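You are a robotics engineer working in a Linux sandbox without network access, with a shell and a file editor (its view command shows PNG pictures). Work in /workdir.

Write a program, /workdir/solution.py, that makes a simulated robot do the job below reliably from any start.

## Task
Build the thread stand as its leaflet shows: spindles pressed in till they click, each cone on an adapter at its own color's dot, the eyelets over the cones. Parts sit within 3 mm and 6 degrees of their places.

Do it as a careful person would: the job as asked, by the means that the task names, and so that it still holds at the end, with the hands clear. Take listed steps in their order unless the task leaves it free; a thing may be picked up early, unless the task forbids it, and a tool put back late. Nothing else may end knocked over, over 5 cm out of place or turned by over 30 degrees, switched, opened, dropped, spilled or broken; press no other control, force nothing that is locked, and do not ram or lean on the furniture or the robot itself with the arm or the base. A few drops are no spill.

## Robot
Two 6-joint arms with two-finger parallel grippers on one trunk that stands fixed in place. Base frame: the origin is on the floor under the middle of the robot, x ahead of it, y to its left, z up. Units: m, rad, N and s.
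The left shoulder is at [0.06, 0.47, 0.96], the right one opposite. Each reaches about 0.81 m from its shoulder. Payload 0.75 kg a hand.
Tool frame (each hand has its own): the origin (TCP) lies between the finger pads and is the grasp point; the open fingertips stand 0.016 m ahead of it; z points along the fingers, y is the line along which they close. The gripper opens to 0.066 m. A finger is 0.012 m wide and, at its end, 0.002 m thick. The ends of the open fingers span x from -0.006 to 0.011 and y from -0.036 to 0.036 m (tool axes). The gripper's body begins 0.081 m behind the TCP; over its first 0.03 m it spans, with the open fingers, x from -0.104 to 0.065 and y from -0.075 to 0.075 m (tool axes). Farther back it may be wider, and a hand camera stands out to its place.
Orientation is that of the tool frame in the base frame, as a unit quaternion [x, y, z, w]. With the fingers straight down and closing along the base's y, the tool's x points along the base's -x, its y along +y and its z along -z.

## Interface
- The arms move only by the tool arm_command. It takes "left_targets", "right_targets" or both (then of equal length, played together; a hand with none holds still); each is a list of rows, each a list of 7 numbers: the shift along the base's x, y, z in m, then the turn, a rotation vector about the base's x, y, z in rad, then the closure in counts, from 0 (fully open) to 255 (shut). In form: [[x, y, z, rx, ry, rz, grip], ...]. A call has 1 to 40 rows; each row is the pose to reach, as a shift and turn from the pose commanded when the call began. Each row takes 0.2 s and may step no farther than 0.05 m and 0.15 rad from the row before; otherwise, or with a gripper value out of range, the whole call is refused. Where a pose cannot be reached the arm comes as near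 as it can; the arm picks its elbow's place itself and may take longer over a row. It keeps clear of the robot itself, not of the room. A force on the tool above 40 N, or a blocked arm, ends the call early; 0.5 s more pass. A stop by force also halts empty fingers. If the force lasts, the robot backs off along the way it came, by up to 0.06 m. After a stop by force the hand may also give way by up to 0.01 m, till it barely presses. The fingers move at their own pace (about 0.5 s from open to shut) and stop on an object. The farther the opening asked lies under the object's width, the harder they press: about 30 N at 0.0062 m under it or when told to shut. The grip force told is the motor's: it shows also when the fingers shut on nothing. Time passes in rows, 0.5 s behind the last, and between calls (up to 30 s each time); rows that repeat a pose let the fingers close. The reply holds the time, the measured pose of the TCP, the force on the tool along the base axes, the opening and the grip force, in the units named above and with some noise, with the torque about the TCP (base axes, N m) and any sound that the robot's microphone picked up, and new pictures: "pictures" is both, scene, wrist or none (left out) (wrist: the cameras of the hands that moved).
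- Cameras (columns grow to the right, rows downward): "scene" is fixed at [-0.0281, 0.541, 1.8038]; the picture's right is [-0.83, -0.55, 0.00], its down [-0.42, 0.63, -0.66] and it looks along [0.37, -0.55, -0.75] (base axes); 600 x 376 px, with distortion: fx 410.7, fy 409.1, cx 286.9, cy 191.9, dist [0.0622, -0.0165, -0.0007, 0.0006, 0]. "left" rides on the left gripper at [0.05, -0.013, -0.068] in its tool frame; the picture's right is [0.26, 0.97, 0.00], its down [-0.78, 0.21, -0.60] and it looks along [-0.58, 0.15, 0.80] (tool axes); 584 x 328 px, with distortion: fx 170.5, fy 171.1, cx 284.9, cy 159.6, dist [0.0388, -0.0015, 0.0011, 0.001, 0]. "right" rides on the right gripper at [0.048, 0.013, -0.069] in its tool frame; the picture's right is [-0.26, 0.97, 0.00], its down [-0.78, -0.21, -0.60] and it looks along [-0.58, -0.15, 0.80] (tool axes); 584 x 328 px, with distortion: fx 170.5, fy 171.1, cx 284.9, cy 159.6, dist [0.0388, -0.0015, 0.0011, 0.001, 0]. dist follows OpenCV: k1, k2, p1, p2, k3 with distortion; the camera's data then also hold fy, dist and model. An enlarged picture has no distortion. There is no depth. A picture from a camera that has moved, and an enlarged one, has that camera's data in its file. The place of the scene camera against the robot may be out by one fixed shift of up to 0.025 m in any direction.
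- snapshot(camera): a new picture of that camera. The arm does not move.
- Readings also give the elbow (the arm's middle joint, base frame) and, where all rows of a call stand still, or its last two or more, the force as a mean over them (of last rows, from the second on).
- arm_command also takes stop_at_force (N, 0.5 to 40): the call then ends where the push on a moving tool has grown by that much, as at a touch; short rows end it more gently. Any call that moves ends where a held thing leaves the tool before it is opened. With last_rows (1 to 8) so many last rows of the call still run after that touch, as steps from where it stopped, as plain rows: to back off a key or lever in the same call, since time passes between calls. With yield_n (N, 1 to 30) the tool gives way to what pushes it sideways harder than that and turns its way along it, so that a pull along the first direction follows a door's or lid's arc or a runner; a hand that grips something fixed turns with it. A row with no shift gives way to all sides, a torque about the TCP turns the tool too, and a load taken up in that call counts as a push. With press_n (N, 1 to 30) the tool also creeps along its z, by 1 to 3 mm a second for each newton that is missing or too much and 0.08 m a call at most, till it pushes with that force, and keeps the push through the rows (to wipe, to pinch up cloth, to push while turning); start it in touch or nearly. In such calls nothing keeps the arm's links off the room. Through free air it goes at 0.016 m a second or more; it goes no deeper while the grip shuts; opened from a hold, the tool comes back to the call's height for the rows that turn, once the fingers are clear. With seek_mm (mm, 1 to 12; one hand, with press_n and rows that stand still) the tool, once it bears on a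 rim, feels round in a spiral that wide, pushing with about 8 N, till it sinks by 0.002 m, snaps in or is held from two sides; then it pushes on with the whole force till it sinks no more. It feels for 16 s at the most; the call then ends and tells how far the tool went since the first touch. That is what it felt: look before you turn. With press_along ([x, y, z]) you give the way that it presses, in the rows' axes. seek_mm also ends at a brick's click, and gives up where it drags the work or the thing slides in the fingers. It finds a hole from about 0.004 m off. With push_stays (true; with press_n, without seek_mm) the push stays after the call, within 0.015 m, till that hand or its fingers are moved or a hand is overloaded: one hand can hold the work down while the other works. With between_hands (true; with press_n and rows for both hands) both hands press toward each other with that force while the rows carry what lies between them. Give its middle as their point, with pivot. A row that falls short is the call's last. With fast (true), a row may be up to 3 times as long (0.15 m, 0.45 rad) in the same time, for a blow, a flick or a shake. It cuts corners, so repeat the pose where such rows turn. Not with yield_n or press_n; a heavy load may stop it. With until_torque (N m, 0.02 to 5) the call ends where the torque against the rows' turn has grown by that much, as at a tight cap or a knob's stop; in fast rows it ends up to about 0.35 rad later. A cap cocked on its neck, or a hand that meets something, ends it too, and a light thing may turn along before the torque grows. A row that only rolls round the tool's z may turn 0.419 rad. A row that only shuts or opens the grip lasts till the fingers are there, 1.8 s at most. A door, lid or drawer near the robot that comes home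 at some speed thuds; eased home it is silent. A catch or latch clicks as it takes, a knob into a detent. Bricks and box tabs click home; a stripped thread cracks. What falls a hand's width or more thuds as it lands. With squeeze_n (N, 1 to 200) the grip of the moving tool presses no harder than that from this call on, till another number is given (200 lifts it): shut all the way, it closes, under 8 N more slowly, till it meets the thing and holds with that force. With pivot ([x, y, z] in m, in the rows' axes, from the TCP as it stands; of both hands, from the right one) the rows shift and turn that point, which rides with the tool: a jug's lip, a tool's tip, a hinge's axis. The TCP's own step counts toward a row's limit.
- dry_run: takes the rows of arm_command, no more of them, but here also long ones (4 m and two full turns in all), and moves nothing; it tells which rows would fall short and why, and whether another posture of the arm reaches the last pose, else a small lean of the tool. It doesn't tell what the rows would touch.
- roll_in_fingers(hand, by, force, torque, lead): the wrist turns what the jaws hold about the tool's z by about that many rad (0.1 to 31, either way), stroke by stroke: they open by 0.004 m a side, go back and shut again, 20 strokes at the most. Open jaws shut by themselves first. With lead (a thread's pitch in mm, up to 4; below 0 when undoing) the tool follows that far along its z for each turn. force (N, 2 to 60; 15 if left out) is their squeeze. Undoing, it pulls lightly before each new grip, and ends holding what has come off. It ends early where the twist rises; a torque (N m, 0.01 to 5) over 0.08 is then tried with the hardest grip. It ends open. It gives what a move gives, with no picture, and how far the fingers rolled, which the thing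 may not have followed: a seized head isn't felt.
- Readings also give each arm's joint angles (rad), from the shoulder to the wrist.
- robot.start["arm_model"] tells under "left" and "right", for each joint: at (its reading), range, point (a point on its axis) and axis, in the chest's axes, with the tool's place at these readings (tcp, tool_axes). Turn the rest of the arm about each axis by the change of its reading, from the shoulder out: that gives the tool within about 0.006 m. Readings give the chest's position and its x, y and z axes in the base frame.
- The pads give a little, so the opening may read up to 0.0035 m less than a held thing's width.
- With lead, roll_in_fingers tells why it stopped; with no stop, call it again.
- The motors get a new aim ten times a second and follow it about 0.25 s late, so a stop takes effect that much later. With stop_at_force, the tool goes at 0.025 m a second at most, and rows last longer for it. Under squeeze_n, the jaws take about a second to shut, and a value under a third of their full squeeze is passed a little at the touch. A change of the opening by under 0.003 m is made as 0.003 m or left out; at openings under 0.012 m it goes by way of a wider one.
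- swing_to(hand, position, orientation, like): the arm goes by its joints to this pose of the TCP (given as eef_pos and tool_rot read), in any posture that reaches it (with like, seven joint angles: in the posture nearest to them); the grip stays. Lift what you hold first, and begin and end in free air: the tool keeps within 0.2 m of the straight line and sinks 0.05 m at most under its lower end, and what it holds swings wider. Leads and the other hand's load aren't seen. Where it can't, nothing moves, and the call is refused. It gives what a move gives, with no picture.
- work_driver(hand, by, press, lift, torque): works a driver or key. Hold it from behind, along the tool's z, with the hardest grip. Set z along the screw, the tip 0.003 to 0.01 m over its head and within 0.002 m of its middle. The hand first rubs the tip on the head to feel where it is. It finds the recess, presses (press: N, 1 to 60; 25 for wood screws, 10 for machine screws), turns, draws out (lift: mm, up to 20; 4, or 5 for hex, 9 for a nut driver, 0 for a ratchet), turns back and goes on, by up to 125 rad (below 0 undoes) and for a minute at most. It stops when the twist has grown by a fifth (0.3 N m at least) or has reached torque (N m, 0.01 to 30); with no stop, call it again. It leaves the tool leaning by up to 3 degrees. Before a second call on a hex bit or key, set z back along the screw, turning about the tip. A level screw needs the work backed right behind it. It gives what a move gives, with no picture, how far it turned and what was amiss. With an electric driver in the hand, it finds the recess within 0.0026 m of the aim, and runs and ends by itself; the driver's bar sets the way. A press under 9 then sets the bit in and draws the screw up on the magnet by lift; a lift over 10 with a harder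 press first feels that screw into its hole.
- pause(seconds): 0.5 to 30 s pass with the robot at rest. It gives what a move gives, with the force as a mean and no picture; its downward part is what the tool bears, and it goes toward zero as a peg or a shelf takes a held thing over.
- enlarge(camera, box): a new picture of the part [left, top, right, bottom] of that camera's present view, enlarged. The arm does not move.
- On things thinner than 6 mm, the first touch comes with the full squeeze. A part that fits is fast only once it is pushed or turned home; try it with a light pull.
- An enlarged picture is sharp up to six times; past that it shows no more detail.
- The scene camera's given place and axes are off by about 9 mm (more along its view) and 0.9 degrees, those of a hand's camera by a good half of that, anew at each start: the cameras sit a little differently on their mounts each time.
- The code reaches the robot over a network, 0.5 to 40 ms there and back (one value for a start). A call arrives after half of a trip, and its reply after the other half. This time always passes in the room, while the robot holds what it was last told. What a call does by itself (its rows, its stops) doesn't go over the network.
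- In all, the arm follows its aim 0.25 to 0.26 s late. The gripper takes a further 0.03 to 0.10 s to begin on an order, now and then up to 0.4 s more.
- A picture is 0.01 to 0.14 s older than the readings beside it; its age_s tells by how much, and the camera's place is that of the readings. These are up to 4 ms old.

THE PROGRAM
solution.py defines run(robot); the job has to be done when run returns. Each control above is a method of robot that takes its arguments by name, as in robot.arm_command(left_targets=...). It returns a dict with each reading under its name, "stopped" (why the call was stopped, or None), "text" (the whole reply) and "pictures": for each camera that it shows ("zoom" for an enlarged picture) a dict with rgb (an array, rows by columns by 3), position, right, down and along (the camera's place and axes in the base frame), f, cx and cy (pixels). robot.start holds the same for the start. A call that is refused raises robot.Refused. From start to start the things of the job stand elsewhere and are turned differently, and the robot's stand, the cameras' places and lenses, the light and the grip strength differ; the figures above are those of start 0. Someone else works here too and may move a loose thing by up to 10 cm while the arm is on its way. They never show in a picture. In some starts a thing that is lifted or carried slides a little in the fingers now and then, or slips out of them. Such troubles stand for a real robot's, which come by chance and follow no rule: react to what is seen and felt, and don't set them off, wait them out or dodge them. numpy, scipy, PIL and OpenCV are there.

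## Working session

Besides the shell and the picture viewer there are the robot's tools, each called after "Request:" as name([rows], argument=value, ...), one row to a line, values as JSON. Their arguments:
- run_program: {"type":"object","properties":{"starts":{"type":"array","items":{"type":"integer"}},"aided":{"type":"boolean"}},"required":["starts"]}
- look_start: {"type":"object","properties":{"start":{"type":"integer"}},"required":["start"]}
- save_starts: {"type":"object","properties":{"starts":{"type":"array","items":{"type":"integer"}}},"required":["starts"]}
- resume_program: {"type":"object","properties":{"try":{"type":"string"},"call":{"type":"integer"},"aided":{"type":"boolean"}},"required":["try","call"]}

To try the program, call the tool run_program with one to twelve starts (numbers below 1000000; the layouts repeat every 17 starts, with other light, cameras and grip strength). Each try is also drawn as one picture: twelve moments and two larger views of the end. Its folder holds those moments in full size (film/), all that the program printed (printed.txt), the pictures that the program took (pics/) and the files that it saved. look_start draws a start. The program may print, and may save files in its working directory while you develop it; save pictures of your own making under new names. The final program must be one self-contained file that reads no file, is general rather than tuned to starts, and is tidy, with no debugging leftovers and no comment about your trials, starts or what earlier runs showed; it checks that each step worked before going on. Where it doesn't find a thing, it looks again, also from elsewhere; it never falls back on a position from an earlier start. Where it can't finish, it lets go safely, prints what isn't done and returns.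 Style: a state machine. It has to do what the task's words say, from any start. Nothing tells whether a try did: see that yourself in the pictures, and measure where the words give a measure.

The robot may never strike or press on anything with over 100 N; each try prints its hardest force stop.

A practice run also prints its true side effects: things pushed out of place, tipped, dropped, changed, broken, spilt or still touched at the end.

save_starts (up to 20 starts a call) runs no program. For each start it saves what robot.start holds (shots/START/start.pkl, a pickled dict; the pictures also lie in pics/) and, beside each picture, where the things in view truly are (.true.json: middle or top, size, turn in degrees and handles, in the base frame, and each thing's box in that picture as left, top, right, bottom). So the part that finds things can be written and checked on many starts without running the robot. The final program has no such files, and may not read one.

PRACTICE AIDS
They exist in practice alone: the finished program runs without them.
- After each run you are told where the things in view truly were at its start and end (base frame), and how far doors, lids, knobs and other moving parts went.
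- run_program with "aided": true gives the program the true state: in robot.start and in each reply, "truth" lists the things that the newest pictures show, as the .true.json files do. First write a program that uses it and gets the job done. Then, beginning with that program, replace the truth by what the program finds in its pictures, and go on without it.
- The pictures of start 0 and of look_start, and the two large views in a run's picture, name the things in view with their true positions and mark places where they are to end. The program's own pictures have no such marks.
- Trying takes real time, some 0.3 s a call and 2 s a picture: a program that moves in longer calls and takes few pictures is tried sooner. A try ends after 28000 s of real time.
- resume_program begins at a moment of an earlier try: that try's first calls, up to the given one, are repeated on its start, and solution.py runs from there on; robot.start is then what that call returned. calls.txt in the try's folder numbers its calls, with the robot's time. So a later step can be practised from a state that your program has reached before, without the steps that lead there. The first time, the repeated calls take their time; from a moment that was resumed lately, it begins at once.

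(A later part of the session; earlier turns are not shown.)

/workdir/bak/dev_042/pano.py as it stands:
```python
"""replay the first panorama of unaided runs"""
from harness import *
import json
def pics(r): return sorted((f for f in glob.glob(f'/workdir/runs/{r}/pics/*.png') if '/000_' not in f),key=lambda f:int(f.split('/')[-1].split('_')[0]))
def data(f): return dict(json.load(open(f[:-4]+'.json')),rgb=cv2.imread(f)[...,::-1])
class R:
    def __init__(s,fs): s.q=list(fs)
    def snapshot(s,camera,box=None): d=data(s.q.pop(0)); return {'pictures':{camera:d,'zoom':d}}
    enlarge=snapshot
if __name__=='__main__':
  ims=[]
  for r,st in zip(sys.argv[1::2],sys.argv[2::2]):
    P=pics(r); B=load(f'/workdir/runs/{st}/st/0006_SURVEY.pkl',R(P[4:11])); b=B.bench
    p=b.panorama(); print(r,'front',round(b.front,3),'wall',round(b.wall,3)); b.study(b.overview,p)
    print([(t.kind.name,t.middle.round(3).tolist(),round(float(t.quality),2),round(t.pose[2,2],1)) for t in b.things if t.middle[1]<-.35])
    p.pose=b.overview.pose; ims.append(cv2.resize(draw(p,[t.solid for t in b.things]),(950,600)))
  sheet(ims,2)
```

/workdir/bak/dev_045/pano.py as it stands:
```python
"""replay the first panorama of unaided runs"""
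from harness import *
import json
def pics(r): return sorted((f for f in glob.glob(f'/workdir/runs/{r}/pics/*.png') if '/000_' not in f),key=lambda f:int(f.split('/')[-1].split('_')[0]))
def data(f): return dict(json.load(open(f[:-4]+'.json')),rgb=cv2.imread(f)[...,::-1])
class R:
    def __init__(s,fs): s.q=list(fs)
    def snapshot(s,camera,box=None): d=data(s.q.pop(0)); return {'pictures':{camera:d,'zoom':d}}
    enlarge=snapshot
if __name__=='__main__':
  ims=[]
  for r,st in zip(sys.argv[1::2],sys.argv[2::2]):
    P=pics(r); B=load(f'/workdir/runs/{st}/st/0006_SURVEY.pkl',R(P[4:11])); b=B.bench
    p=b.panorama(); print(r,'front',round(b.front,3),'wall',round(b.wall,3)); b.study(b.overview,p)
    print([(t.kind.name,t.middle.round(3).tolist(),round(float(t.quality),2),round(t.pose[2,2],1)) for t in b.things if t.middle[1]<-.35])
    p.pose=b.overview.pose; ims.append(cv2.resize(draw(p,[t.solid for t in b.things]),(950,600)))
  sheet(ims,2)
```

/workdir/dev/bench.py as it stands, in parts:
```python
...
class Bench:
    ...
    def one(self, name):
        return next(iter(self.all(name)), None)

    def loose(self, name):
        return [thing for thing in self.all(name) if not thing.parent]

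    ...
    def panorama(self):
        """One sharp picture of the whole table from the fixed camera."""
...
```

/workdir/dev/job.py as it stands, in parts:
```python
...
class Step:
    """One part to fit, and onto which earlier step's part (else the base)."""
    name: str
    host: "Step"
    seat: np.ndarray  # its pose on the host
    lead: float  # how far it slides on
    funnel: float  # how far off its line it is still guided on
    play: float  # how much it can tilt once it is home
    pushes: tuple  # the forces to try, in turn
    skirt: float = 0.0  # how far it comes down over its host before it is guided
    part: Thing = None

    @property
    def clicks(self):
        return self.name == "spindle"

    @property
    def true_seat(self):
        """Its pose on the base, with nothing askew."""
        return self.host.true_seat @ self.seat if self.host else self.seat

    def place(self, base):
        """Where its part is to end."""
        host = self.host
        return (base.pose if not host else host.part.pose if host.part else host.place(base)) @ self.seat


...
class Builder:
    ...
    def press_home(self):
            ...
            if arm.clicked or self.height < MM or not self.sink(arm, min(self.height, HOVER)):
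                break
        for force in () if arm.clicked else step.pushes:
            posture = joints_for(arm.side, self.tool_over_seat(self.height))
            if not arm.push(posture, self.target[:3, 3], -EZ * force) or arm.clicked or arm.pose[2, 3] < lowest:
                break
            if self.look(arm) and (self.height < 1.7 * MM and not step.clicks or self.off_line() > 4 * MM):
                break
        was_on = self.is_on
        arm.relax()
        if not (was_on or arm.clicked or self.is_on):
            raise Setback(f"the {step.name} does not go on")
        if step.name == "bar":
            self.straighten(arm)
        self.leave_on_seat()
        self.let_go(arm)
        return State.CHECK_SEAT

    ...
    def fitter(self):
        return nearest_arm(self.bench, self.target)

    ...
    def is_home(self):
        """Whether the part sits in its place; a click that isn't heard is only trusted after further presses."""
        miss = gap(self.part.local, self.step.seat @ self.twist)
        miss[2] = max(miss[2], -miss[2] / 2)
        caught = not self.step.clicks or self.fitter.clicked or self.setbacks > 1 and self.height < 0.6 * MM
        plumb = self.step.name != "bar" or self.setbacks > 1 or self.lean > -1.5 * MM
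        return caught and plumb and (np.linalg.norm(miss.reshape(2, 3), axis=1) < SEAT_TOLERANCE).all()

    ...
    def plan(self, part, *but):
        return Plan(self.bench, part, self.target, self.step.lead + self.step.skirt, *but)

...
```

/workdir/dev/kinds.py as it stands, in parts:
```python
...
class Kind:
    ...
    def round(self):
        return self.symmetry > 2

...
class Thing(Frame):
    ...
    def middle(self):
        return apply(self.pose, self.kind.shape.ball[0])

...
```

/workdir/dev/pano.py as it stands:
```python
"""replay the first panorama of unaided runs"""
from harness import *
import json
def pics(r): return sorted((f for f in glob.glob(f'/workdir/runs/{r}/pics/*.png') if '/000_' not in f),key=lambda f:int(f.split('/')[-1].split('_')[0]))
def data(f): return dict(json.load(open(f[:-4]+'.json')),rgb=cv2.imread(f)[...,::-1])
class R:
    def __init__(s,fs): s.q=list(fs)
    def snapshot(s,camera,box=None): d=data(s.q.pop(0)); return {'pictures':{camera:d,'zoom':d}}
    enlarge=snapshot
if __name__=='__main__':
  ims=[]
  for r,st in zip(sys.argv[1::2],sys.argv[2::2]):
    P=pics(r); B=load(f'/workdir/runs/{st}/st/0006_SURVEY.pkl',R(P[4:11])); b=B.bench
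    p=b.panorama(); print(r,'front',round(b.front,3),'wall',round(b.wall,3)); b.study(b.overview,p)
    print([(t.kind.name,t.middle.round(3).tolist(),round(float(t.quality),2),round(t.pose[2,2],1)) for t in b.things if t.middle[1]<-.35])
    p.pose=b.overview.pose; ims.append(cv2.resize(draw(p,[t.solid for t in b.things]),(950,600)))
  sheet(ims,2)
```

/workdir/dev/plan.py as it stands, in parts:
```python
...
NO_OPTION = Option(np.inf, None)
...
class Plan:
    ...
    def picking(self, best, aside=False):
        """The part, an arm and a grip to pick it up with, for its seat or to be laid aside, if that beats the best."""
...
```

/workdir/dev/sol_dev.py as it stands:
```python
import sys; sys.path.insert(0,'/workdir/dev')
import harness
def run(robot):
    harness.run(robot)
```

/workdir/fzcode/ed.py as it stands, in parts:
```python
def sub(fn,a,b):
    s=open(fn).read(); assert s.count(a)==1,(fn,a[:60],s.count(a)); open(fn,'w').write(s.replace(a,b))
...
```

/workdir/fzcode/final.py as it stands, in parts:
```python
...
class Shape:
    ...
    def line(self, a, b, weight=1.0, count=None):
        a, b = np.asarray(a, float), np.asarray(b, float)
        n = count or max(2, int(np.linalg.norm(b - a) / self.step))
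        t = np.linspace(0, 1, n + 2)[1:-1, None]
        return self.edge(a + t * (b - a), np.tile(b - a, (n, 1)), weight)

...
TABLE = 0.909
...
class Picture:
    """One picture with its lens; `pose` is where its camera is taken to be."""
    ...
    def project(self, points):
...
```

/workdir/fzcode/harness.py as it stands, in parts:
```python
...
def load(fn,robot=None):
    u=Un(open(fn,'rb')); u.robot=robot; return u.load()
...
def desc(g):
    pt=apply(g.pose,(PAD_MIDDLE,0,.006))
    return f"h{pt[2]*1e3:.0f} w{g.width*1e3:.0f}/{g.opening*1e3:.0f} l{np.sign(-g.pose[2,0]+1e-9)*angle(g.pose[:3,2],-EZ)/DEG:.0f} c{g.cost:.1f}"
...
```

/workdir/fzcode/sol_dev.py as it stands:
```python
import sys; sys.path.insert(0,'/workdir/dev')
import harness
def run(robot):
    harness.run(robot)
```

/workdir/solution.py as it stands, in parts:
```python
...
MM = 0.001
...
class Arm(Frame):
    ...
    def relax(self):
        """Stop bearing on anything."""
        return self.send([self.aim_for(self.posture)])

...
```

```bash
cd /workdir; cat runs/045_start607/printed.txt; cat runs/045_start601/printed.txt; cat dev/ed.py; cat dev/vis.py
```

```text
check_seat: the spindle is not home
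pick: the bar is not where it was
the thread stand is built
make_room: no blue cone is within sight and reach
make_room: no blue cone is within sight and reach
pick: the blue cone is not where it was
make_room: no blue cone is within sight and reach
make_room: no blue cone is within sight and reach
make_room: no blue cone is within sight and reach
make_room: no blue cone is within sight and reach
make_room: no blue cone is within sight and reach
make_room: no blue cone is within sight and reach
not fitted: blue cone, mast, bar
def sub(fn,a,b):
    s=open(fn).read(); assert s.count(a)==1,(fn,a[:60],s.count(a)); open(fn,'w').write(s.replace(a,b))
def between(fn,a,b,new):
    s=open(fn).read(); assert s.count(a)==1,(fn,a,s.count(a)); i=s.index(a); j=s.index(b,i+1) if b else len(s); open(fn,'w').write(s[:i]+new+s[j:])
from shapes import *
from collections import namedtuple

# ---------------------------------------------------------------- pictures

GAMMA = 2.2
BINS = 8

# Middle and tolerance of each material's warmth, hue and lightness (logarithms), against the table's.
PAINTS = {"table": ((0.00, 0.00, 0.0), (0.26, 0.10, 0.9)), "wood": ((0.02, -0.15, 0.4), (0.28, 0.095, 0.55)),
          "beige": ((-0.50, -0.10, 0.8), (0.16, 0.07, 0.6)), "grey": ((-0.77, 0.01, 0.3), (0.28, 0.10, 0.62)),
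          "white": ((-0.70, 0.00, 1.0), (0.29, 0.09, 1.05)), "steel": ((-0.55, 0.04, 0.2), (0.40, 0.11, 1.3)),
          "tan": ((-0.34, -0.09, 0.8), (0.20, 0.10, 0.55)), "black": ((-0.75, 0.00, -0.6), (0.35, 0.20, 1.0)),
          "mint": ((-0.70, -0.45, 0.5), (0.35, 0.28, 1.0)), "pale": ((-0.50, -0.05, 0.5), (0.42, 0.18, 1.5)),
          "red": ((0.45, 1.00, -0.2), (0.60, 0.55, 1.2)), "yellow": ((0.65, -1.10, 0.7), (0.70, 0.60, 1.2)),
          "green": ((-0.95, -1.25, 0.4), (0.45, 0.55, 1.2)), "blue": ((-1.75, 0.16, 0.1), (0.55, 0.35, 1.2))}


class Picture:
    """One picture with its lens; `pose` is where its camera is taken to be."""

    def __init__(self, data):
        self.rgb = np.ascontiguousarray(data["rgb"])
        self.height, self.width = self.rgb.shape[:2]
        self.f = np.array([data["f"], data.get("fy", data["f"])], float)
        self.centre = np.array([data["cx"], data["cy"]], float) - 0.5
        self.dist = np.asarray(data.get("dist", np.zeros(5)), float)
        u, _, vt = np.linalg.svd(np.c_[data["right"], data["down"], data["along"]])
        self.pose = pose(u @ vt, data["position"])
        self.cast = np.float32([0.75, 0.0, 4.2])
        self.edge_maps, self.paint_maps = {}, {}

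    @property
    def eye(self):
        return self.pose[:3, 3]

    @cached_property
    def light(self):
        """The picture in linear light, where a blurred edge keeps its true place."""
        return cv2.GaussianBlur((self.rgb.astype(np.float32) / 255) ** GAMMA, (0, 0), 0.8)

    @cached_property
    def tone(self):
        """Warmth, hue and lightness of each pixel."""
        red, green, blue = np.moveaxis(np.log(cv2.GaussianBlur(self.rgb.astype(np.float32), (0, 0), 0.8) + 4), 2, 0)
        return np.dstack([red - blue, red + blue - 2 * green, green])

    def table_tone(self):
        """The tone of the table's top, if enough of it shows."""
        tone, (x, y) = self.tone[::4, ::4], self.footprint(4)
        bare = (x > 0.3) & (x < 0.7) & (np.abs(y) < 0.6) & (tone[..., 0] > 0.5) & (np.abs(tone[..., 1]) < 0.1)
        return np.median(tone[bare], axis=0) if bare.mean() > 0.03 else None

    def likeness(self, paint):
        """For each pixel, from 0 to 1, how much it looks like one of the materials named."""
        if paint not in self.paint_maps:
            misses = [cv2.transform(np.square(np.square((self.tone - (middle + self.cast)) / leeway)), np.ones((1, 3)))
                      for middle, leeway in np.float32([PAINTS[name] for name in paint.split()])]
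            self.paint_maps[paint] = np.exp(-np.min(misses, axis=0))
        return self.paint_maps[paint]

    def silhouette(self, shape, T):
        mask = np.zeros((self.height, self.width), np.uint8)
        for corners in shape.corners:
            points = apply(T, corners)
            points = points[(points - self.eye) @ self.pose[:3, 2] > 0.005]
            if len(points) > 2:
                cv2.fillConvexPoly(mask, cv2.convexHull(self.project(points).round().astype(np.int32)), 1)
        return mask > 0

    def project(self, points):
        local = apply(inv(self.pose), points)
        xy = (local[..., :2] / np.maximum(local[..., 2:], 1e-4)).clip(-3, 3)
        if self.dist.any():
            k1, k2, p1, p2, _ = self.dist
            x, y = xy[..., 0], xy[..., 1]
            r2 = x * x + y * y
            k = 1 + k1 * r2 + k2 * np.minimum(r2, 4) ** 2
            xy = np.stack([x * k + 2 * p1 * x * y + p2 * (r2 + 2 * x * x),
                           y * k + p1 * (r2 + 2 * y * y) + 2 * p2 * x * y], -1)
        return xy * self.f + self.centre

    def rays(self, pixels):
        bent = (np.asarray(pixels, float).reshape(-1, 2) - self.centre) / self.f
        xy = cv2.undistortPoints(bent[:, None], np.eye(3), self.dist)[:, 0]
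        return unit(np.c_[xy, np.ones(len(xy))] @ self.pose[:3, :3].T)

    def on_level(self, pixels, z):
        rays = self.rays(pixels)
        return self.eye + rays * ((z - self.eye[2]) / np.minimum(rays[:, 2], -1e-3))[:, None]

    def footprint(self, step):
        """Where the ray of every so-manieth pixel meets the table's level: its x and its y."""
        rows, columns = np.mgrid[:self.height:step, :self.width:step]
        return self.on_level(np.c_[columns.ravel(), rows.ravel()], TABLE).T[:2].reshape(2, *rows.shape)

    def over(self, front, back, right):
        """The pixels that look down onto the table's top between these edges."""
        x, y = self.footprint(4)
        within = ((x > front) & (x < back) & (y > right) & (y < 0.5)).astype(np.uint8)
        return cv2.resize(within, (self.width, self.height)) > 0

    def inside(self, pixels, margin=0):
        return ((pixels >= margin) & (pixels <= (self.width - 1 - margin, self.height - 1 - margin))).all(-1)

    def find_edges(self, pixels, normals, reach):
        """Offset along each normal to the best edge within reach (pixels), and that edge's strength."""
        n = int(np.ceil(reach)) + 2
        s = np.arange(-n, n + 1)
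        line = pixels[:, None] + normals[:, None] * s[:, None]
        side = normals[:, None, ::-1] * (1.5, -1.5)
        profile = sum(sample(self.light, line + k * side) for k in (-1, 0, 1)) / 3
        slope = np.linalg.norm(profile[:, 2:] - profile[:, :-2], axis=2)
        shade = 255 * profile ** (1 / GAMMA)
        strength = np.linalg.norm(shade[:, 3:-1] - shade[:, 1:-3], axis=2) / 2
        peak = (slope[:, 1:-1] >= slope[:, :-2]) & (slope[:, 1:-1] >= slope[:, 2:])
        worth = peak * np.sqrt(strength) * np.exp(-0.5 * (s[2:-2] / (0.6 * reach)) ** 2)
        k, rows = worth.argmax(1), np.arange(len(pixels))
        a, b, c = slope[rows, k], slope[rows, k + 1], slope[rows, k + 2]
        fine = (0.5 * (a - c) / np.minimum(a - 2 * b + c, -1e-9)).clip(-0.5, 0.5)
        return s[k + 2] + fine, strength[rows, k] * (worth.max(1) > 0)

    def edge_map(self, scale):
        """For each edge direction, how clearly such an edge lies within about `scale` pixels."""
        if scale not in self.edge_maps:
            small = cv2.resize(self.rgb.astype(np.float32), (self.width // scale, self.height // scale),
                               interpolation=cv2.INTER_AREA)
            small = cv2.GaussianBlur(small, (0, 0), 1.0 if scale == 1 else 0.6)
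            gx, gy = cv2.Sobel(small, cv2.CV_32F, 1, 0) / 8, cv2.Sobel(small, cv2.CV_32F, 0, 1) / 8
            xx, yy, xy = (gx * gx).sum(2), (gy * gy).sum(2), (gx * gy).sum(2)
            slant, power = 0.5 * np.arctan2(2 * xy, xx - yy), xx + yy
            clear = power / (power + 40 * scale ** 0.5)
            maps = np.zeros((BINS, len(small) + 2, small.shape[1] + 2), np.float16)
            for k in range(BINS):
                # The constant is 0.7 of the mean over all directions, so that mere clutter scores little.
                aligned = np.cos(slant - k * np.pi / BINS) ** 6 - 0.22
                maps[k, 1:-1, 1:-1] = cv2.GaussianBlur(clear * aligned, (0, 0), 0.8)
            self.edge_maps[scale] = maps
        return self.edge_maps[scale]

    def edge_score(self, pixels, bins, scale):
        maps = self.edge_map(scale)
        ratio = np.array([maps.shape[2] - 2, maps.shape[1] - 2]) / (self.width, self.height)
        cell = ((pixels + 0.5) * ratio + 1).clip(0, (maps.shape[2] - 1, maps.shape[1] - 1)).astype(int)
        return maps[bins, cell[..., 1], cell[..., 0]]


def sample(image, pixels):
    """The image's values at the pixels (any array that ends in column and row)."""
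    pixels = np.asarray(pixels, np.float32)
    grid = pixels.reshape(-1, pixels.shape[-2], 2)
    out = cv2.remap(image, grid, None, cv2.INTER_LINEAR, borderMode=cv2.BORDER_REPLICATE)
    return out.reshape(pixels.shape[:-1] + image.shape[2:])


def mosaic(whole, parts, region):
    """The data of one large picture of the region's points, stitched from a whole view and enlarged parts of it."""
    whole, f = Picture(whole), min(part["f"] for part in parts)
    span = (whole.project(region).clip(0, (whole.width - 1, whole.height - 1)) - whole.centre) / whole.f * f
    centre, size = -span.min(0), np.ptp(span, axis=0).astype(int).tolist()

    def warped(picture, image, border):
        turned = whole.pose[:3, :3].T @ picture.pose[:3, :3]
        maps = cv2.initUndistortRectifyMap(lens(picture.f, picture.centre), picture.dist, turned, lens((f, f), centre),
                                           size, cv2.CV_32FC1)
        return cv2.remap(image.astype(np.float32), *maps, cv2.INTER_LINEAR, borderMode=border)

    ground = warped(whole, whole.rgb, cv2.BORDER_REPLICATE)
    total, weight = ground * 1e-3, 1e-3
    for tile in map(Picture, parts):
        inset = cv2.distanceTransform(np.pad(np.ones_like(tile.rgb[1:-1, 1:-1, 0]), 1), cv2.DIST_C, 3).clip(0, 30)
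        share, part = warped(tile, inset, cv2.BORDER_CONSTANT), warped(tile, tile.rgb, cv2.BORDER_REPLICATE)
        total += share[..., None] * part * np.median((ground[share > 0] + 1) / (part[share > 0] + 1), axis=0)
        weight = weight + share[..., None]
    return dict(parts[0], rgb=(total / weight).clip(0, 255).round().astype(np.uint8), f=f, fy=f,
                cx=centre[0] + 0.5, cy=centre[1] + 0.5)


def lens(f, centre):
    return np.array([[f[0], 0, centre[0]], [0, f[1], centre[1]], [0, 0, 1]])


def grown(mask, pixels):
    return cv2.dilate(mask.astype(np.uint8), np.ones((2 * pixels + 1,) * 2)) > 0


def hidden_by(blockers, eye, points, slack=0.7 * MM):
    """Which points are hidden from the eye by any of the (shape, pose) pairs."""
    hidden = np.zeros(len(points), bool)
    rays = points - eye
    for shape, T in blockers:
        middle, radius = shape.ball
        to = apply(T, middle) - eye
        t = (rays @ to / (rays * rays).sum(1)).clip(0, 1)
        near = ~hidden & (np.linalg.norm(rays * t[:, None] - to, axis=1) < radius + slack)
        if near.any():
            back = inv(T)
            ahead = points[near] - unit(rays[near]) * 4 * slack
            hidden[near] = shape.hides(apply(back, eye), apply(back, ahead), slack)
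    return hidden


# ---------------------------------------------------------------- fitting shapes to pictures

Outline = namedtuple("Outline", "points pixels normals weights")
Fit = namedtuple("Fit", "pose info support share cover")


def leverage_at(offset, axes):
    """Takes a shift and turn in the given axes to the shift and turn at a point `offset` from the pivot."""
    M = np.zeros((6, 6))
    M[:3, :3] = M[3:, 3:] = axes
    M[:3, 3:] = np.cross(axes.T, offset).T
    return M


def spread(shifts, turns, axes=np.eye(3), pivot=(0, 0, 0)):
    """Covariance of a pose from its doubt along and about some axes, turning about an offset pivot."""
    M = leverage_at(-np.asarray(pivot, float), axes)
    doubt = np.r_[np.broadcast_to(shifts, 3), np.broadcast_to(turns, 3)]
    return M @ np.diag(np.maximum(doubt, 1e-5) ** 2) @ M.T


def outline(picture, shape, T, blockers):
    points, tangents, weights = shape.contour(apply(inv(T), picture.eye))
    points, tangents = apply(T, points), tangents @ T[:3, :3].T
    pixels = picture.project(points)
    shown = picture.inside(pixels, 3)
    shown[shown] = ~hidden_by(blockers, picture.eye, points[shown])
    points, pixels = points[shown], pixels[shown]
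    step = picture.project(points + tangents[shown] * shape.step * MM * 0.1) - pixels
    crowding = np.minimum(1, np.linalg.norm(step, axis=1) * 10 / 2.5)
    return Outline(points, pixels, unit(step)[:, ::-1] * (1, -1), weights[shown] * crowding)


def leverage(picture, line, origin):
    """Pixels that each outline point moves along its normal for a shift or turn of the shape."""
    slope = np.stack([((picture.project(line.points + e * 1e-5) - line.pixels) * line.normals).sum(1) / 1e-5
                      for e in np.eye(3)], 1)
    return np.c_[slope, np.cross(line.points - origin, slope)]


def core_in_view(picture, shape, T, blockers):
    points = apply(T, shape.core)
    return points[picture.inside(picture.project(points)) & ~hidden_by(blockers, picture.eye, points)]


def search(picture, shape, paint, T, cov, blockers, keep=3):
    """The few poses within the doubt `cov` of T that match the picture's edges and colours best."""
    line, core = outline(picture, shape, T, blockers), core_in_view(picture, shape, T, blockers)
    if len(line.points) < 12 or len(core) < 4:
        return [T]
    J = leverage(picture, line, T[:3, 3])
    blur = np.sqrt(((J @ cov) * J).sum(1).mean())
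    if blur < 1.5:
        return [T]
    rng = np.random.default_rng(0)
    some = rng.permutation(len(line.points))[:110]
    arms = np.r_[line.points[some], rng.permutation(core)[:30]] - T[:3, 3]
    weights = line.weights[some] / line.weights[some].sum()
    bins = np.round(np.arctan2(line.normals[some, 1], line.normals[some, 0]) / np.pi * BINS).astype(int) % BINS
    root = np.linalg.cholesky(cov)
    _, gain, modes = np.linalg.svd(J @ root / np.sqrt(len(J)), full_matrices=False)
    size = np.ptp(line.pixels, axis=0).max()
    scale = int(np.clip(2 ** np.round(np.log2(max(1, min(blur / 3, size / 24)))), 1, 8))
    tries = np.r_[np.zeros((1, 6)), rng.normal(size=(int(np.clip(150 * (blur / scale) ** 2, 400, 8000)), 6)) * 1.2]
    scales = [scale] + [s for s in (8, 4, 2, 1) if s <= scale] + [1]
    for level, scale in enumerate(scales):
        d = tries @ root.T
        pixels = picture.project(T[:3, 3] + d[:, None, :3]
                                 + arms @ Rotation.from_rotvec(d[:, 3:]).as_matrix().transpose(0, 2, 1))
        score = (picture.edge_score(pixels[:, :len(some)], bins, scale) @ weights - 0.002 * (tries ** 2).sum(1)
                 + 0.3 * sample(picture.likeness(paint), pixels[:, len(some):]).mean(1))
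        last = level == len(scales) - 1
        best = distinct(tries, tries @ modes.T * gain, score, 3 if last else 0.7 * scale, keep if last else 24)
        jitter = rng.normal(size=(len(best), 40, 6)) * np.minimum(0.6, 0.55 * scale / gain) @ modes
        jitter[:, 0] = 0
        tries = (best[:, None] + jitter).reshape(-1, 6)
    return [moved(T, root @ b) for b in best]


def distinct(items, places, scores, apart, count):
    """The items with the best scores, leaving out those whose place is near that of a better one."""
    order, chosen = np.argsort(-scores)[:600], []
    while len(order) and len(chosen) < count:
        chosen.append(order[0])
        order = order[np.linalg.norm(places[order] - places[order[0]], axis=1) > apart]
    return items[chosen]


def refine(picture, shape, paint, T, prior, cov, blockers):
    """Pull the shape's outline onto the nearest edges, held back by the prior pose and its doubt."""
    stiff = np.linalg.inv(cov)
    for reach in (5, 4, 3, 2.5, 2.5):
        line = outline(picture, shape, T, blockers)
        if not len(line.points):
            return Fit(prior, np.zeros((6, 6)), 0.0, 0.0, 0.0)
        J = leverage(picture, line, T[:3, 3])
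        offset, strength = picture.find_edges(line.pixels, line.normals, reach)
        weights, pull, d = line.weights * ((strength - 1.5) / 4).clip(0, 1), stiff @ gap(prior, T), np.zeros(6)
        for width in (reach / 3, reach / 4.5, reach / 6):
            w = weights / (1 + ((offset - J @ d) / width) ** 2) ** 1.5
            info = J.T @ (J * w[:, None])
            d = np.linalg.solve(info + stiff, J.T @ (w * offset) + pull)
        T = moved(T, d)
    support = weights @ np.exp(-0.5 * ((offset - J @ d) / 0.7) ** 2)
    core = core_in_view(picture, shape, T, blockers)
    cover = sample(picture.likeness(paint), picture.project(core)).mean() if len(core) else 0.0
    return Fit(T, info, support, support / max(line.weights.sum(), 1.0), cover)


def fit(picture, shape, paint, T, cov, blockers, keep=3):
    """The shape's pose near T that suits the picture best, with the evidence for it."""
    stiff = np.linalg.inv(cov)
    fits = [refine(picture, shape, paint, start, T, cov, blockers)
            for start in search(picture, shape, paint, T, cov, blockers, keep)]
    return max(fits, key=lambda f: merit(f) - 0.5 * gap(f.pose, T) @ stiff @ gap(f.pose, T))


def merit(found):
    return found.support * (found.share * (found.cover + 0.2)) ** 0.5
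```

```bash
cd /workdir/dev; python - <<'E'
from ed import *
sub('job.py','''    part: Thing = None

''','''    part: Thing = None
    presses: int = 0

''')
sub('job.py','''        was_on = self.is_on
        arm.relax()
''','''        was_on = self.is_on
        arm.relax()
        step.presses += 1
''')
sub('job.py','''self.fitter.clicked or self.setbacks > 1 and self.height < 0.6 * MM''','''self.fitter.clicked or self.step.presses > 1 and self.height < 0.6 * MM''')
sub('job.py','''self.step.name != "bar" or self.setbacks > 1 or self.lean''','''self.step.name != "bar" or self.step.presses > 2 or self.lean''')
E
awk 'length>120' job.py; cp sol_dev.py ../solution.py
```

```text
(no output)
```

Request:
run_program(starts=[601,607], aided=true)

```text
start 601: the program ran to its end; ended at 995 s after 642 calls; force stops 0; side effects: none; picture: runs/046_start601/film.png
truly, at the start (base frame, m): thread stand base middle [0.509, -0.286, 0.928], turned -99.0 degrees; cone adapter middle [0.373, -0.211, 0.922], turned -44.0 degrees; red thread cone middle [0.379, -0.547, 0.95], turned -4.0 degrees; cone adapter middle [0.381, -0.155, 0.922], turned 173.0 degrees; yellow thread cone middle [0.45, -0.513, 0.95], turned -89.0 degrees; cone adapter middle [0.4, -0.3, 0.922], turned -83.0 degrees; green thread cone middle [0.369, -0.432, 0.95], turned 17.0 degrees; cone adapter middle [0.354, -0.286, 0.922], turned -113.0 degrees; blue thread cone middle [0.378, -0.644, 0.95], turned -169.0 degrees; flat mast middle [0.375, -0.078, 0.994], turned -90.0 degrees; thread guide bar middle [0.535, -0.569, 0.917], turned -93.0 degrees; cone spindle middle [0.421, 0.19, 0.922], turned -161.0 degrees; cone spindle middle [0.416, 0.047, 0.935], turned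 -10.0 degrees; cone spindle middle [0.336, 0.017, 0.922], turned -120.0 degrees; cone spindle middle [0.328, -0.033, 0.922], turned 170.0 degrees; red thread drawer middle [0.717, 0.493, 1.086], slid to 0.0 (shut 0.0, open 0.135)
truly, at the end (base frame, m): thread stand base middle [0.509, -0.286, 0.928], turned -99.0 degrees; cone adapter middle [0.49, -0.316, 0.944], turned -68.0 degrees; red thread cone middle [0.51, -0.186, 0.972], turned 62.0 degrees; yellow thread cone middle [0.499, -0.252, 0.972], turned -68.0 degrees; cone adapter middle [0.5, -0.252, 0.944], turned -63.0 degrees; green thread cone middle [0.49, -0.316, 0.972], turned 37.0 degrees; blue thread cone middle [0.481, -0.381, 0.972], turned -106.0 degrees; flat mast middle [0.543, -0.291, 0.994], turned -99.0 degrees; thread guide bar middle [0.521, -0.287, 1.063], turned -99.0 degrees; cone spindle middle [0.49, -0.316, 0.954], turned -92.0 degrees; cone spindle middle [0.5, -0.251, 0.954], turned -15.0 degrees
truly, parts that move: red thread drawer slides from 0 (shut) to 135 (open) mm: 0 at the start, 0 to 0 on the way, 0 at the end; glue drawer slides from 0 (shut) to 320 (open) mm: 0 at the start, 0 to 0 on the way, 0 at the end; spares drawer slides from 0 (shut) to 320 (open) mm: 0 at the start, 0 to 0 on the way, 0 at the end; odds drawer slides from 0 (shut) to 320 (open) mm: 0 at the start, 0 to 0 on the way, 0 at the end
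#405 pick: the right hand was stopped
#494 make_room: no blue cone is within sight and reach
#623 check_seat: the bar is not home
done 14 calls 642 wall 1591 cpu 216 rss 287

start 607: the program ran to its end; ended at 970 s after 669 calls; force stops 0; side effects: none; picture: runs/046_start607/film.png
truly, at the start (base frame, m): thread stand base middle [0.577, -0.201, 0.928], turned -92.0 degrees; cone adapter middle [0.483, -0.081, 0.922], turned 165.0 degrees; red thread cone middle [0.492, -0.603, 0.95], turned -95.0 degrees; cone adapter middle [0.469, -0.189, 0.922], turned -106.0 degrees; yellow thread cone middle [0.535, -0.429, 0.95], turned -108.0 degrees; cone adapter middle [0.467, -0.274, 0.922], turned -81.0 degrees; green thread cone middle [0.452, -0.442, 0.95], turned -13.0 degrees; cone adapter middle [0.463, -0.359, 0.922], turned -150.0 degrees; blue thread cone middle [0.56, -0.539, 0.95], turned -87.0 degrees; flat mast middle [0.485, 0.02, 0.994], turned -87.0 degrees; thread guide bar middle [0.634, -0.508, 0.917], turned -89.0 degrees; cone spindle middle [0.51, 0.279, 0.922], turned 83.0 degrees; cone spindle middle [0.436, 0.209, 0.922], turned -5.0 degrees; cone spindle middle [0.524, 0.155, 0.934], turned 6.0 degrees; cone spindle middle [0.483, 0.074, 0.963], turned -87.0 degrees; spindle rack middle [0.479, 0.138, 0.923], turned -87.0 degrees
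truly, at the end (base frame, m): thread stand base middle [0.577, -0.201, 0.928], turned -92.0 degrees; cone adapter middle [0.566, -0.101, 0.944], turned 160.0 degrees; red thread cone middle [0.565, -0.101, 0.972], turned -20.0 degrees; yellow thread cone middle [0.564, -0.166, 0.972], turned -64.0 degrees; green thread cone middle [0.563, -0.233, 0.972], turned 15.0 degrees; blue thread cone middle [0.56, -0.299, 0.972], turned -71.0 degrees; flat mast middle [0.611, -0.202, 0.994], turned -92.0 degrees; thread guide bar middle [0.59, -0.201, 1.063], turned -92.0 degrees; cone spindle middle [0.561, -0.299, 0.954], turned -71.0 degrees
truly, parts that move: glue drawer slides from 0 (shut) to 320 (open) mm: 0 at the start, 0 to 0 on the way, 0 at the end; spares drawer slides from 0 (shut) to 320 (open) mm: 0 at the start, 0 to 0 on the way, 0 at the end
#69 check_seat: the spindle is not home
#318 pick: the adapter is not where it was
done 14 calls 669 wall 1537 cpu 161 rss 337
```

```bash
cd /workdir; cp bak/solution_v4.py solution.py; cd dev; cat lg.py; python lg.py 046_start601 392 412 | cut -c1-260; echo ......; python lg.py 046_start601 488 530 | cut -c1-200
```

```text
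"""lg.py RUN [from to]: condensed log"""
import sys,glob,re
def cond(run,lo=0,hi=10**9):
    out=[];n=0
    for l in open(run+'/log.txt'):
        l=l.rstrip()
        m=re.match(r'== call (\d+) (\w+) (.*) done',l)
        if m:
            n=int(m[1])
            if lo<=n<=hi and m[2]!='NEXT_STEP': out.append(('\n' if m[2] in('PICK','RECOVER','SURVEY') else ' | ')+(f'{n} {m[2][:5]} {m[3]}' if m[2]=='PICK' else f'{n} {m[2][:5]}'))
            continue
        if not lo<=n<=hi: continue
        if m:=re.match(r' +GRIP (\w)\w+ (.*) at .* tilt (\d+)',l): out.append(f' {m[1].upper()}:{m[2]} t{m[3]}')
        elif m:=re.match(r' +sight (\w)\w+ h(\S+) miss\[(.*)\] tilt',l): out.append(f' {"s" if m[1]=="s" else ""}{m[2]}/{sum(float(x)**2 for x in m[3].split())**.5:.1f}')
        elif m:=re.match(r' +push (\S+) sank (\S+) click (\w)',l): out.append(f' P{float(m[1]):.0f}:{m[2]}{"*" if m[3]=="T" else ""}')
        elif m:=re.match(r' +#\d+ (\w)\w+ (new )?(.*) FAILED',l): out.append(f' x{m[1]}{m[3][:4]}')
        elif l.startswith('!!'): out.append(' '+l)
        elif m:=re.match(r'#(\d+) \w \d+ rows g(\d+).*w(\S+) (.*)',l):
            if m[4].strip(): out.append(f' <{m[1]} {m[4].strip()[:70]}>')
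            if ' 2 rows g255' in l: out.append(f' w{m[3]}')
    return ''.join(out)
if __name__=='__main__':
    for run in sorted(glob.glob(f'/workdir/runs/{sys.argv[1]}*')): print(run,cond(run,*map(int,sys.argv[2:])))
/workdir/runs/046_start601  | 396 CHECK 0.1/0.2
397 PICK yellow cone R:h55 w34/48 l15 c0.5 t0 <405 stopped in row 7 (right hand): the held thing left the tool; the comma> !! pick: the right hand was stopped
405 RECOV
405 SURVE xsthim xsthim xrspin xrspin xrspin xrspin xrspin xrspin xrspin xrspin
......
/workdir/runs/046_start601  | 493 CHECK 0.3/0.5
494 PICK blue cone | 494 MAKE_ !! make_room: no blue cone is within sight and reach
494 RECOV
494 SURVE
516 PICK blue cone R:h56 w34/48 l45 c0.4 t0 | 525 LINE_ s73.9/3.4 74.0/3.3 30.6/4.7 s29.1/5.0 28.7/2.5 s30.4/0.6 26.1/1.1 s26.4/1.1 20.3/1.1 s20.0/0.9
```

View /workdir/runs/046_start601/film.png

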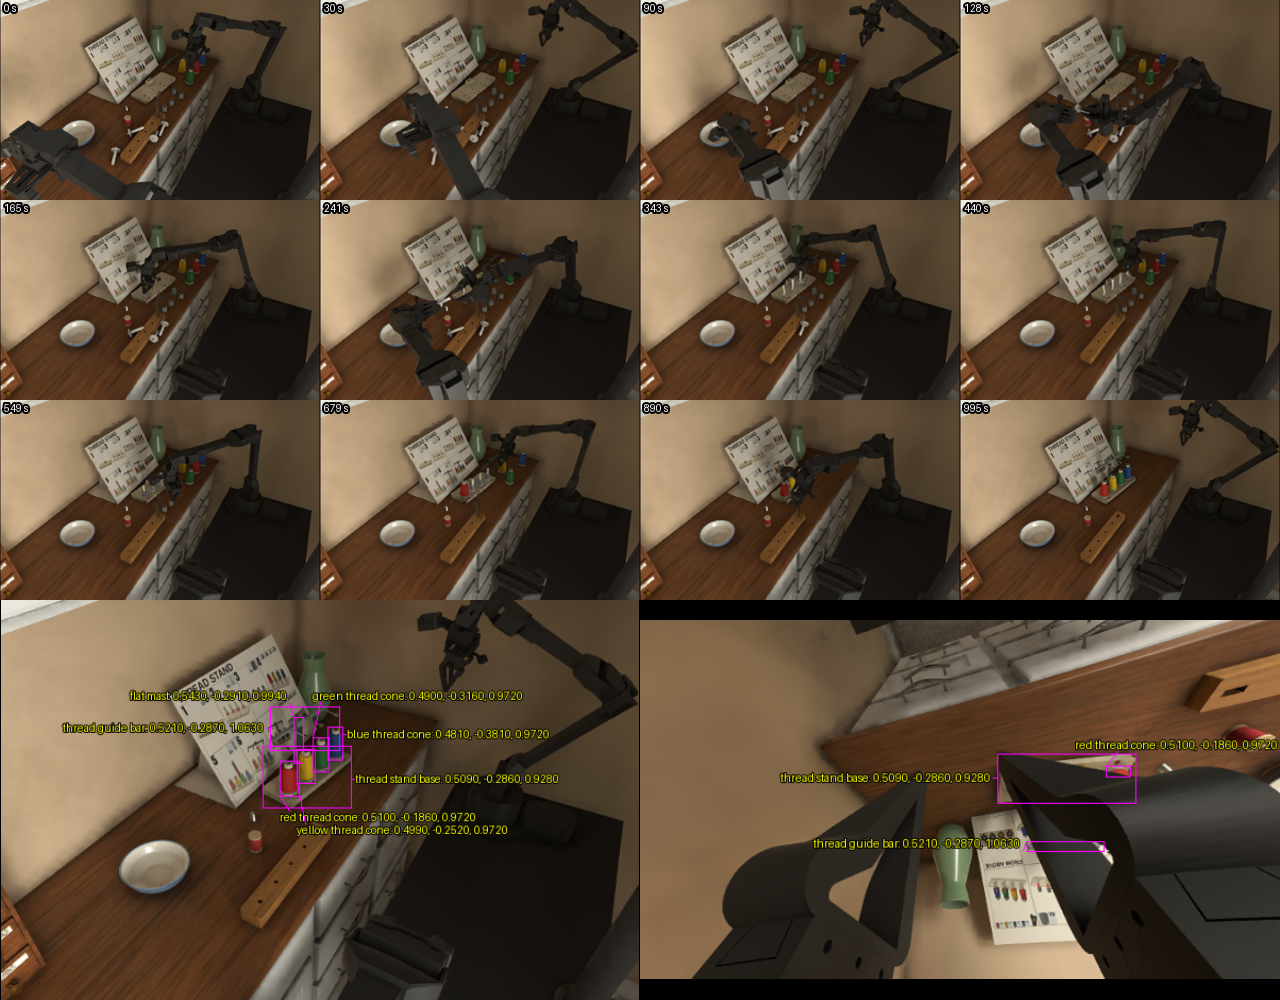

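```bash
cd /workdir/dev; grep -n "blue" ../runs/046_start601/log.txt | cut -c1-170 | tail -60; ls ../runs/046_start601/st | sed -n 55,90p | tr '\n' ' '; cat > z1.py <<'E'
from harness import *
for f in ['0494_PICK','0516_PICK']:
    B=load(f'/workdir/runs/046_start601/st/{f}.pkl'); b=B.bench; B.step=B.due
    print(f,'wall',b.wall,'front',b.front,[(t.kind.name,t.middle.round(3).tolist(),t.misses,round(t.quality,2)) for t in b.things if t.middle[1]<-.45])
    for t in b.loose('blue cone'):
        o=B.plan(t).picking(NO_OPTION); print(o.cost,o.choice and desc(o.choice[2]))
E
python z1.py
```

```text
1401:== call 494 PICK blue cone done 11 wall 1222 cpu 185
1402:== call 494 MAKE_ROOM blue cone done 11 wall 1222 cpu 185
1403:!! make_room: no blue cone is within sight and reach
1404:== call 494 RECOVER blue cone done 11 wall 1222 cpu 185
1405:== call 494 SURVEY blue cone done 11 wall 1222 cpu 185
1422:   #502 scene new blue cone sh0.80 cov0.89 sup84 d[-0.  0.  0.  0. -0.  0.]
1437:   #511 right blue cone sh0.81 cov0.82 sup103 d[-0.4  0.3  0.3  0.   0.  -0. ]
1456:== call 516 PICK blue cone done 11 wall 1265 cpu 192
1461:   #519 right blue cone sh0.81 cov0.94 sup109 d[ 0.7 -2.  -0.2  0.2  0.4 -0.3]
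1464:   #521 right blue cone sh0.74 cov0.99 sup106 d[-0.1 -0.  -0.2  0.  -0.   0.1]
1470:   #525 right blue cone sh0.77 cov0.97 sup87 d[-0.1 -0.2  0.1  0.2 -0.  -0. ]
1471:   #525 right blue cone sh0.77 cov0.97 sup87 d[ 1.1  6.6 -1.1  0.3 -0.1 -0. ]
1472:   #525 right blue cone sh0.77 cov0.97 sup88 d[ 2.4 13.4 -2.2  0.1 -0.   0. ]
1473:   #525 right blue cone sh0.55 cov0.89 sup66 d[  1.1   8.8 -10.7   3.8  -0.6  -0.1]
1474:   #525 right blue cone sh0.55 cov0.89 sup66 d[  2.5  16.5 -12.    3.8  -0.6  -0.1]
1475:   #525 right blue cone sh0.77 cov0.97 sup87 d[-0.1 -0.2  0.1  0.3 -0.  -0. ]
1476:   #525 right blue cone sh0.77 cov0.97 sup87 d[-0.1 -0.2  0.1  0.3 -0.  -0. ]
1477:   #525 right blue cone sh0.77 cov0.97 sup87 d[-0.1 -0.2  0.1  0.3 -0.1 -0. ]
1478:== call 525 LINE_UP blue cone done 11 wall 1283 cpu 194
1481:   #527 right blue cone sh0.70 cov0.99 sup83 d[ 0.4 -0.7 -1.1 -0.5  0.3  1. ]
1482:   #527 right blue cone sh0.70 cov0.99 sup84 d[ 1.6  6.1 -2.2 -0.6  0.3  1.1]
1483:   #527 right blue cone sh0.70 cov0.99 sup83 d[ 2.9 12.8 -3.3 -0.6  0.3  1.1]
1484:   #527 right blue cone sh0.55 cov0.92 sup68 d[ 2.7  8.2 -8.1  4.3 -0.4  0.7]
1485:   #527 right blue cone sh0.56 cov0.92 sup68 d[ 4.1 16.  -9.3  4.3 -0.4  0.7]
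1486:   #527 right blue cone sh0.70 cov0.99 sup84 d[ 0.4 -0.7 -1.1 -0.7  0.3  1.1]
1487:   #527 right blue cone sh0.70 cov0.99 sup84 d[ 0.4 -0.7 -1.1 -0.7  0.4  1.1]
1488:   #527 right blue cone sh0.70 cov0.99 sup83 d[ 0.4 -0.7 -1.1 -0.7  0.3  1.1]
1491:   #529 scene blue cone sh0.90 cov0.98 sup58 d[-0.9  0.1 -0.3 -0.1  0.  -0.2]
1493:   #530 right blue cone sh0.71 cov1.00 sup83 d[-0.  0. -0. -0.  0. -0.]
1501:   #534 right blue cone sh0.66 cov1.00 sup92 d[ 1.   0.6  3.2 -1.9  0.6  0.7]
1502:   #534 right blue cone sh0.66 cov1.00 sup91 d[ 1.   0.6  3.2 -1.9  0.5  0.7]
1506:   #535 scene blue cone sh0.76 cov0.98 sup41 d[ 3.   0.3  1.9  0.   0.7 -0.4]
1510:   #537 right blue cone sh0.67 cov1.00 sup92 d[ 0.1  0.   0.1 -0.2  0.   0. ]
1511:   #537 right blue cone sh0.66 cov1.00 sup91 d[ 0.1  0.   0.1 -0.2  0.   0. ]
1515:   #538 scene blue cone sh0.85 cov0.99 sup44 d[ 0.4 -2.5  0.4  0.4  0.1 -0.2]
1519:   #540 right blue cone sh0.68 cov1.00 sup94 d[ 0.1 -0.1  0.1 -0.1  0.   0.1]
1520:   #540 right blue cone sh0.69 cov1.00 sup95 d[ 0.1 -0.1  0.1 -0.1  0.   0.1]
1524:   #541 scene blue cone sh0.85 cov0.95 sup43 d[ 0.  -0.5  0.   0.   0.1 -0.1]
1528:   #543 right blue cone sh0.68 cov1.00 sup94 d[-0.   0.1  0.1 -0.3  0.1  0. ]
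1529:   #543 right blue cone sh0.68 cov1.00 sup94 d[-0.   0.1  0.1 -0.4  0.1  0. ]
1533:   #544 scene blue cone sh0.84 cov0.95 sup41 d[-0.1  0.3  0.  -0.1  0.1 -0.1]
1535:== call 544 PRESS_HOME blue cone done 11 wall 1328 cpu 197
1545:   #549 right blue cone sh0.76 cov0.99 sup104 d[-1.  -0.6 -1.7  0.4 -0.  -0.7]
1551:== call 552 CHECK_SEAT blue cone done 11 wall 1362 cpu 197
1553:   #553 right blue cone sh0.76 cov0.89 sup111 d[ 0.8 -0.1 -0.5  0.1  0.  -0.2]
1555:== call 553 NEXT_STEP blue cone done 12 wall 1362 cpu 198
1563:   #556 right blue cone sh0.59 cov0.93 sup54 d[ 0.5  0.2  0.4  0.3  0.  -0.1]
1771:   #626 right blue cone sh0.80 cov0.66 sup72 d[ 0.2 -0.2 -0.2 -0.4  0.   0.3]
0432_PICK.pkl 0441_LINE_UP.pkl 0454_PRESS_HOME.pkl 0461_CHECK_SEAT.pkl 0462_NEXT_STEP.pkl 0462_PICK.pkl 0471_LINE_UP.pkl 0486_PRESS_HOME.pkl 0493_CHECK_SEAT.pkl 0494_MAKE_ROOM.pkl 0494_NEXT_STEP.pkl 0494_PICK.pkl 0494_RECOVER.pkl 0494_SURVEY.pkl 0516_PICK.pkl 0525_LINE_UP.pkl 0544_PRESS_HOME.pkl 0552_CHECK_SEAT.pkl 0553_NEXT_STEP.pkl 0553_PICK.pkl 0562_LINE_UP.pkl 0579_PRESS_HOME.pkl 0586_CHECK_SEAT.pkl 0587_NEXT_STEP.pkl 0587_PICK.pkl 0596_LINE_UP.pkl 0609_PRESS_HOME.pkl 0617_CHECK_SEAT.pkl 0623_PRESS_HOME.pkl 0623_RECOVER.pkl 0640_CHECK_SEAT.pkl 0641_FINISH.pkl 0641_NEXT_STEP.pkl 0642_zend.pkl 0494_PICK wall -0.6254109351812986 front 0.29950490182793127 [('bar', [0.533, -0.573, 0.917], 0, np.float64(0.77)), ('vase', [0.645, -0.575, 1.01], 0, np.float64(0.65))]
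0516_PICK wall -0.680874460167317 front 0.29882749515591567 [('bar', [0.533, -0.573, 0.917], 0, np.float64(0.77)), ('vase', [0.646, -0.576, 1.01], 0, np.float64(0.65)), ('blue cone', [0.376, -0.648, 0.95], 0, np.float64(0.71))]
1.1934220010826688 h56 w34/48 l45 c0.4
```

```bash
cd /workdir/dev; cat > z2.py <<'E'
from harness import *
for d in sorted(glob.glob('/workdir/runs/04[1246]_start*')):
    fs=sorted(glob.glob(d+'/st/*_NEXT_STEP.pkl'))
    if not fs: continue
    out=[]
    for f in (fs[0],fs[-1]):
        b=load(f).bench; out.append((round(b.wall,3),round(b.front,3),round(b.back,3)))
    b=load(fs[0]).bench
    print(d[-12:],int(d[-3:])%17,np.array(out).ravel().round(3).tolist(),'min y',round(min(t.middle[1] for t in b.things),3),len(b.things), 'vase',b.one('vase') and b.one('vase').middle.round(3).tolist())
E
python z2.py
```

```text
041_start403 12 [-0.671, 0.398, 0.894, -0.677, 0.395, 0.89] min y -0.596 21 vase [0.756, -0.507, 1.01]
041_start404 13 [-0.626, 0.365, 0.859, -0.676, 0.352, 0.848] min y -0.625 21 vase [0.7, -0.527, 1.009]
041_start407 16 [-0.68, 0.301, 0.805, -0.68, 0.301, 0.805] min y -0.531 21 vase [0.658, -0.521, 1.009]
041_start408 0 [-0.689, 0.313, 0.83, -0.681, 0.336, 0.843] min y -0.616 21 vase [0.698, -0.526, 1.009]
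041_start409 1 [-0.658, 0.348, 0.852, -0.658, 0.348, 0.852] min y -0.545 21 vase [0.701, -0.477, 1.009]
042_start409 1 [-0.634, 0.356, 0.856, -0.634, 0.358, 0.855] min y -0.545 21 vase [0.7, -0.477, 1.009]
042_start410 2 [-0.637, 0.345, 0.839, -0.637, 0.345, 0.839] min y -0.543 21 vase [0.697, -0.472, 1.009]
042_start411 3 [-0.625, 0.285, 0.79, -0.625, 0.285, 0.79] min y -0.571 21 vase [0.655, -0.47, 1.009]
042_start412 4 [-0.625, 0.33, 0.836, -0.629, 0.327, 0.835] min y -0.556 20 vase [0.706, -0.468, 1.009]
042_start413 5 [-0.638, 0.391, 0.894, -0.638, 0.391, 0.894] min y -0.512 21 vase [0.746, -0.481, 1.009]
042_start414 6 [-0.728, 0.281, 0.794, -0.734, 0.284, 0.859] min y -0.646 21 vase [0.653, -0.577, 1.009]
042_start415 7 [-0.631, 0.335, 0.84, -0.635, 0.336, 0.84] min y -0.528 21 vase [0.695, -0.473, 1.01]
042_start416 8 [-0.685, 0.297, 0.8, -0.686, 0.297, 0.801] min y -0.578 21 vase [0.654, -0.524, 1.009]
042_start426 1 [-0.634, 0.346, 0.848, -0.635, 0.348, 0.851] min y -0.543 21 vase [0.704, -0.47, 1.009]
042_start443 1 [-0.627, 0.356, 0.854, -0.63, 0.357, 0.855] min y -0.541 21 vase [0.706, -0.473, 1.009]
044_start500 7 [-0.642, 0.349, 0.832, -0.643, 0.35, 0.83] min y -0.529 21 vase [0.693, -0.471, 1.01]
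044_start501 8 [-0.679, 0.3, 0.802, -0.678, 0.298, 0.798] min y -0.579 21 vase [0.653, -0.528, 1.009]
044_start502 9 [-0.624, 0.394, 0.895, -0.632, 0.394, 0.895] min y -0.56 21 vase [0.758, -0.48, 1.009]
044_start503 10 [-0.735, 0.288, 0.797, -0.735, 0.287, 0.796] min y -0.657 21 vase [0.652, -0.587, 1.009]
044_start504 11 [-0.635, 0.349, 0.846, -0.633, 0.35, 0.845] min y -0.533 21 vase [0.703, -0.482, 1.009]
044_start505 12 [-0.675, 0.395, 0.894, -0.675, 0.395, 0.893] min y -0.598 21 vase [0.757, -0.516, 1.009]
044_start506 13 [-0.686, 0.342, 0.843, -0.686, 0.343, 0.841] min y -0.621 21 vase [0.699, -0.527, 1.009]
044_start507 14 [-0.682, 0.286, 0.791, -0.683, 0.287, 0.792] min y -0.596 21 vase [0.653, -0.522, 1.009]
044_start508 15 [-0.634, 0.301, 0.795, -0.631, 0.3, 0.79] min y -0.493 21 vase [0.648, -0.465, 1.01]
044_start509 16 [-0.682, 0.3, 0.798, -0.681, 0.3, 0.796] min y -0.532 21 vase [0.655, -0.523, 1.009]
044_start510 0 [-0.685, 0.337, 0.844, -0.686, 0.338, 0.846] min y -0.616 21 vase [0.706, -0.524, 1.009]
044_start511 1 [-0.631, 0.356, 0.852, -0.633, 0.358, 0.855] min y -0.542 21 vase [0.704, -0.469, 1.009]
046_start601 6 [-0.625, 0.297, 0.8, -0.681, 0.299, 0.804] min y -0.57 20 vase [0.642, -0.57, 1.01]
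046_start607 12 [-0.677, 0.401, 0.899, -0.68, 0.399, 0.896] min y -0.602 21 vase [0.753, -0.52, 1.01]
```

```bash
cd /workdir/dev; cat > z3.py <<'E'
from pano import *
ims=[]
r='046_start601'
P=pics(r); B=load(f'/workdir/runs/{r}/st/0006_SURVEY.pkl',R(P[4:11])); b=B.bench
whole=data(P[4]); p=b.panorama(); print(b.front,b.wall)
im=cv2.resize(np.ascontiguousarray(whole['rgb'][...,::-1]),None,fx=2,fy=2,interpolation=cv2.INTER_CUBIC); im=((im/255.)**.6*255).astype(np.uint8); im2=im.copy()
for x,y in b.table_pixels: im2[2*y:2*y+2,2*x:2*x+2]=(255,255,0)
w=Picture(whole); w.pose=b.overview.pose
for y in (-.6,-.7,-.8):
    q=(w.project(np.array([[.3,y,TABLE],[.7,y,TABLE]]))*2).astype(int); cv2.line(im2,tuple(q[0]),tuple(q[1]),(0,0,255))
cv2.imwrite('/workdir/v/a.png',np.hstack([im[:500,400:1000],im2[:500,400:1000]]))
E
python z3.py
```

```text
0.2970871792982204 -0.6004667397278007
```

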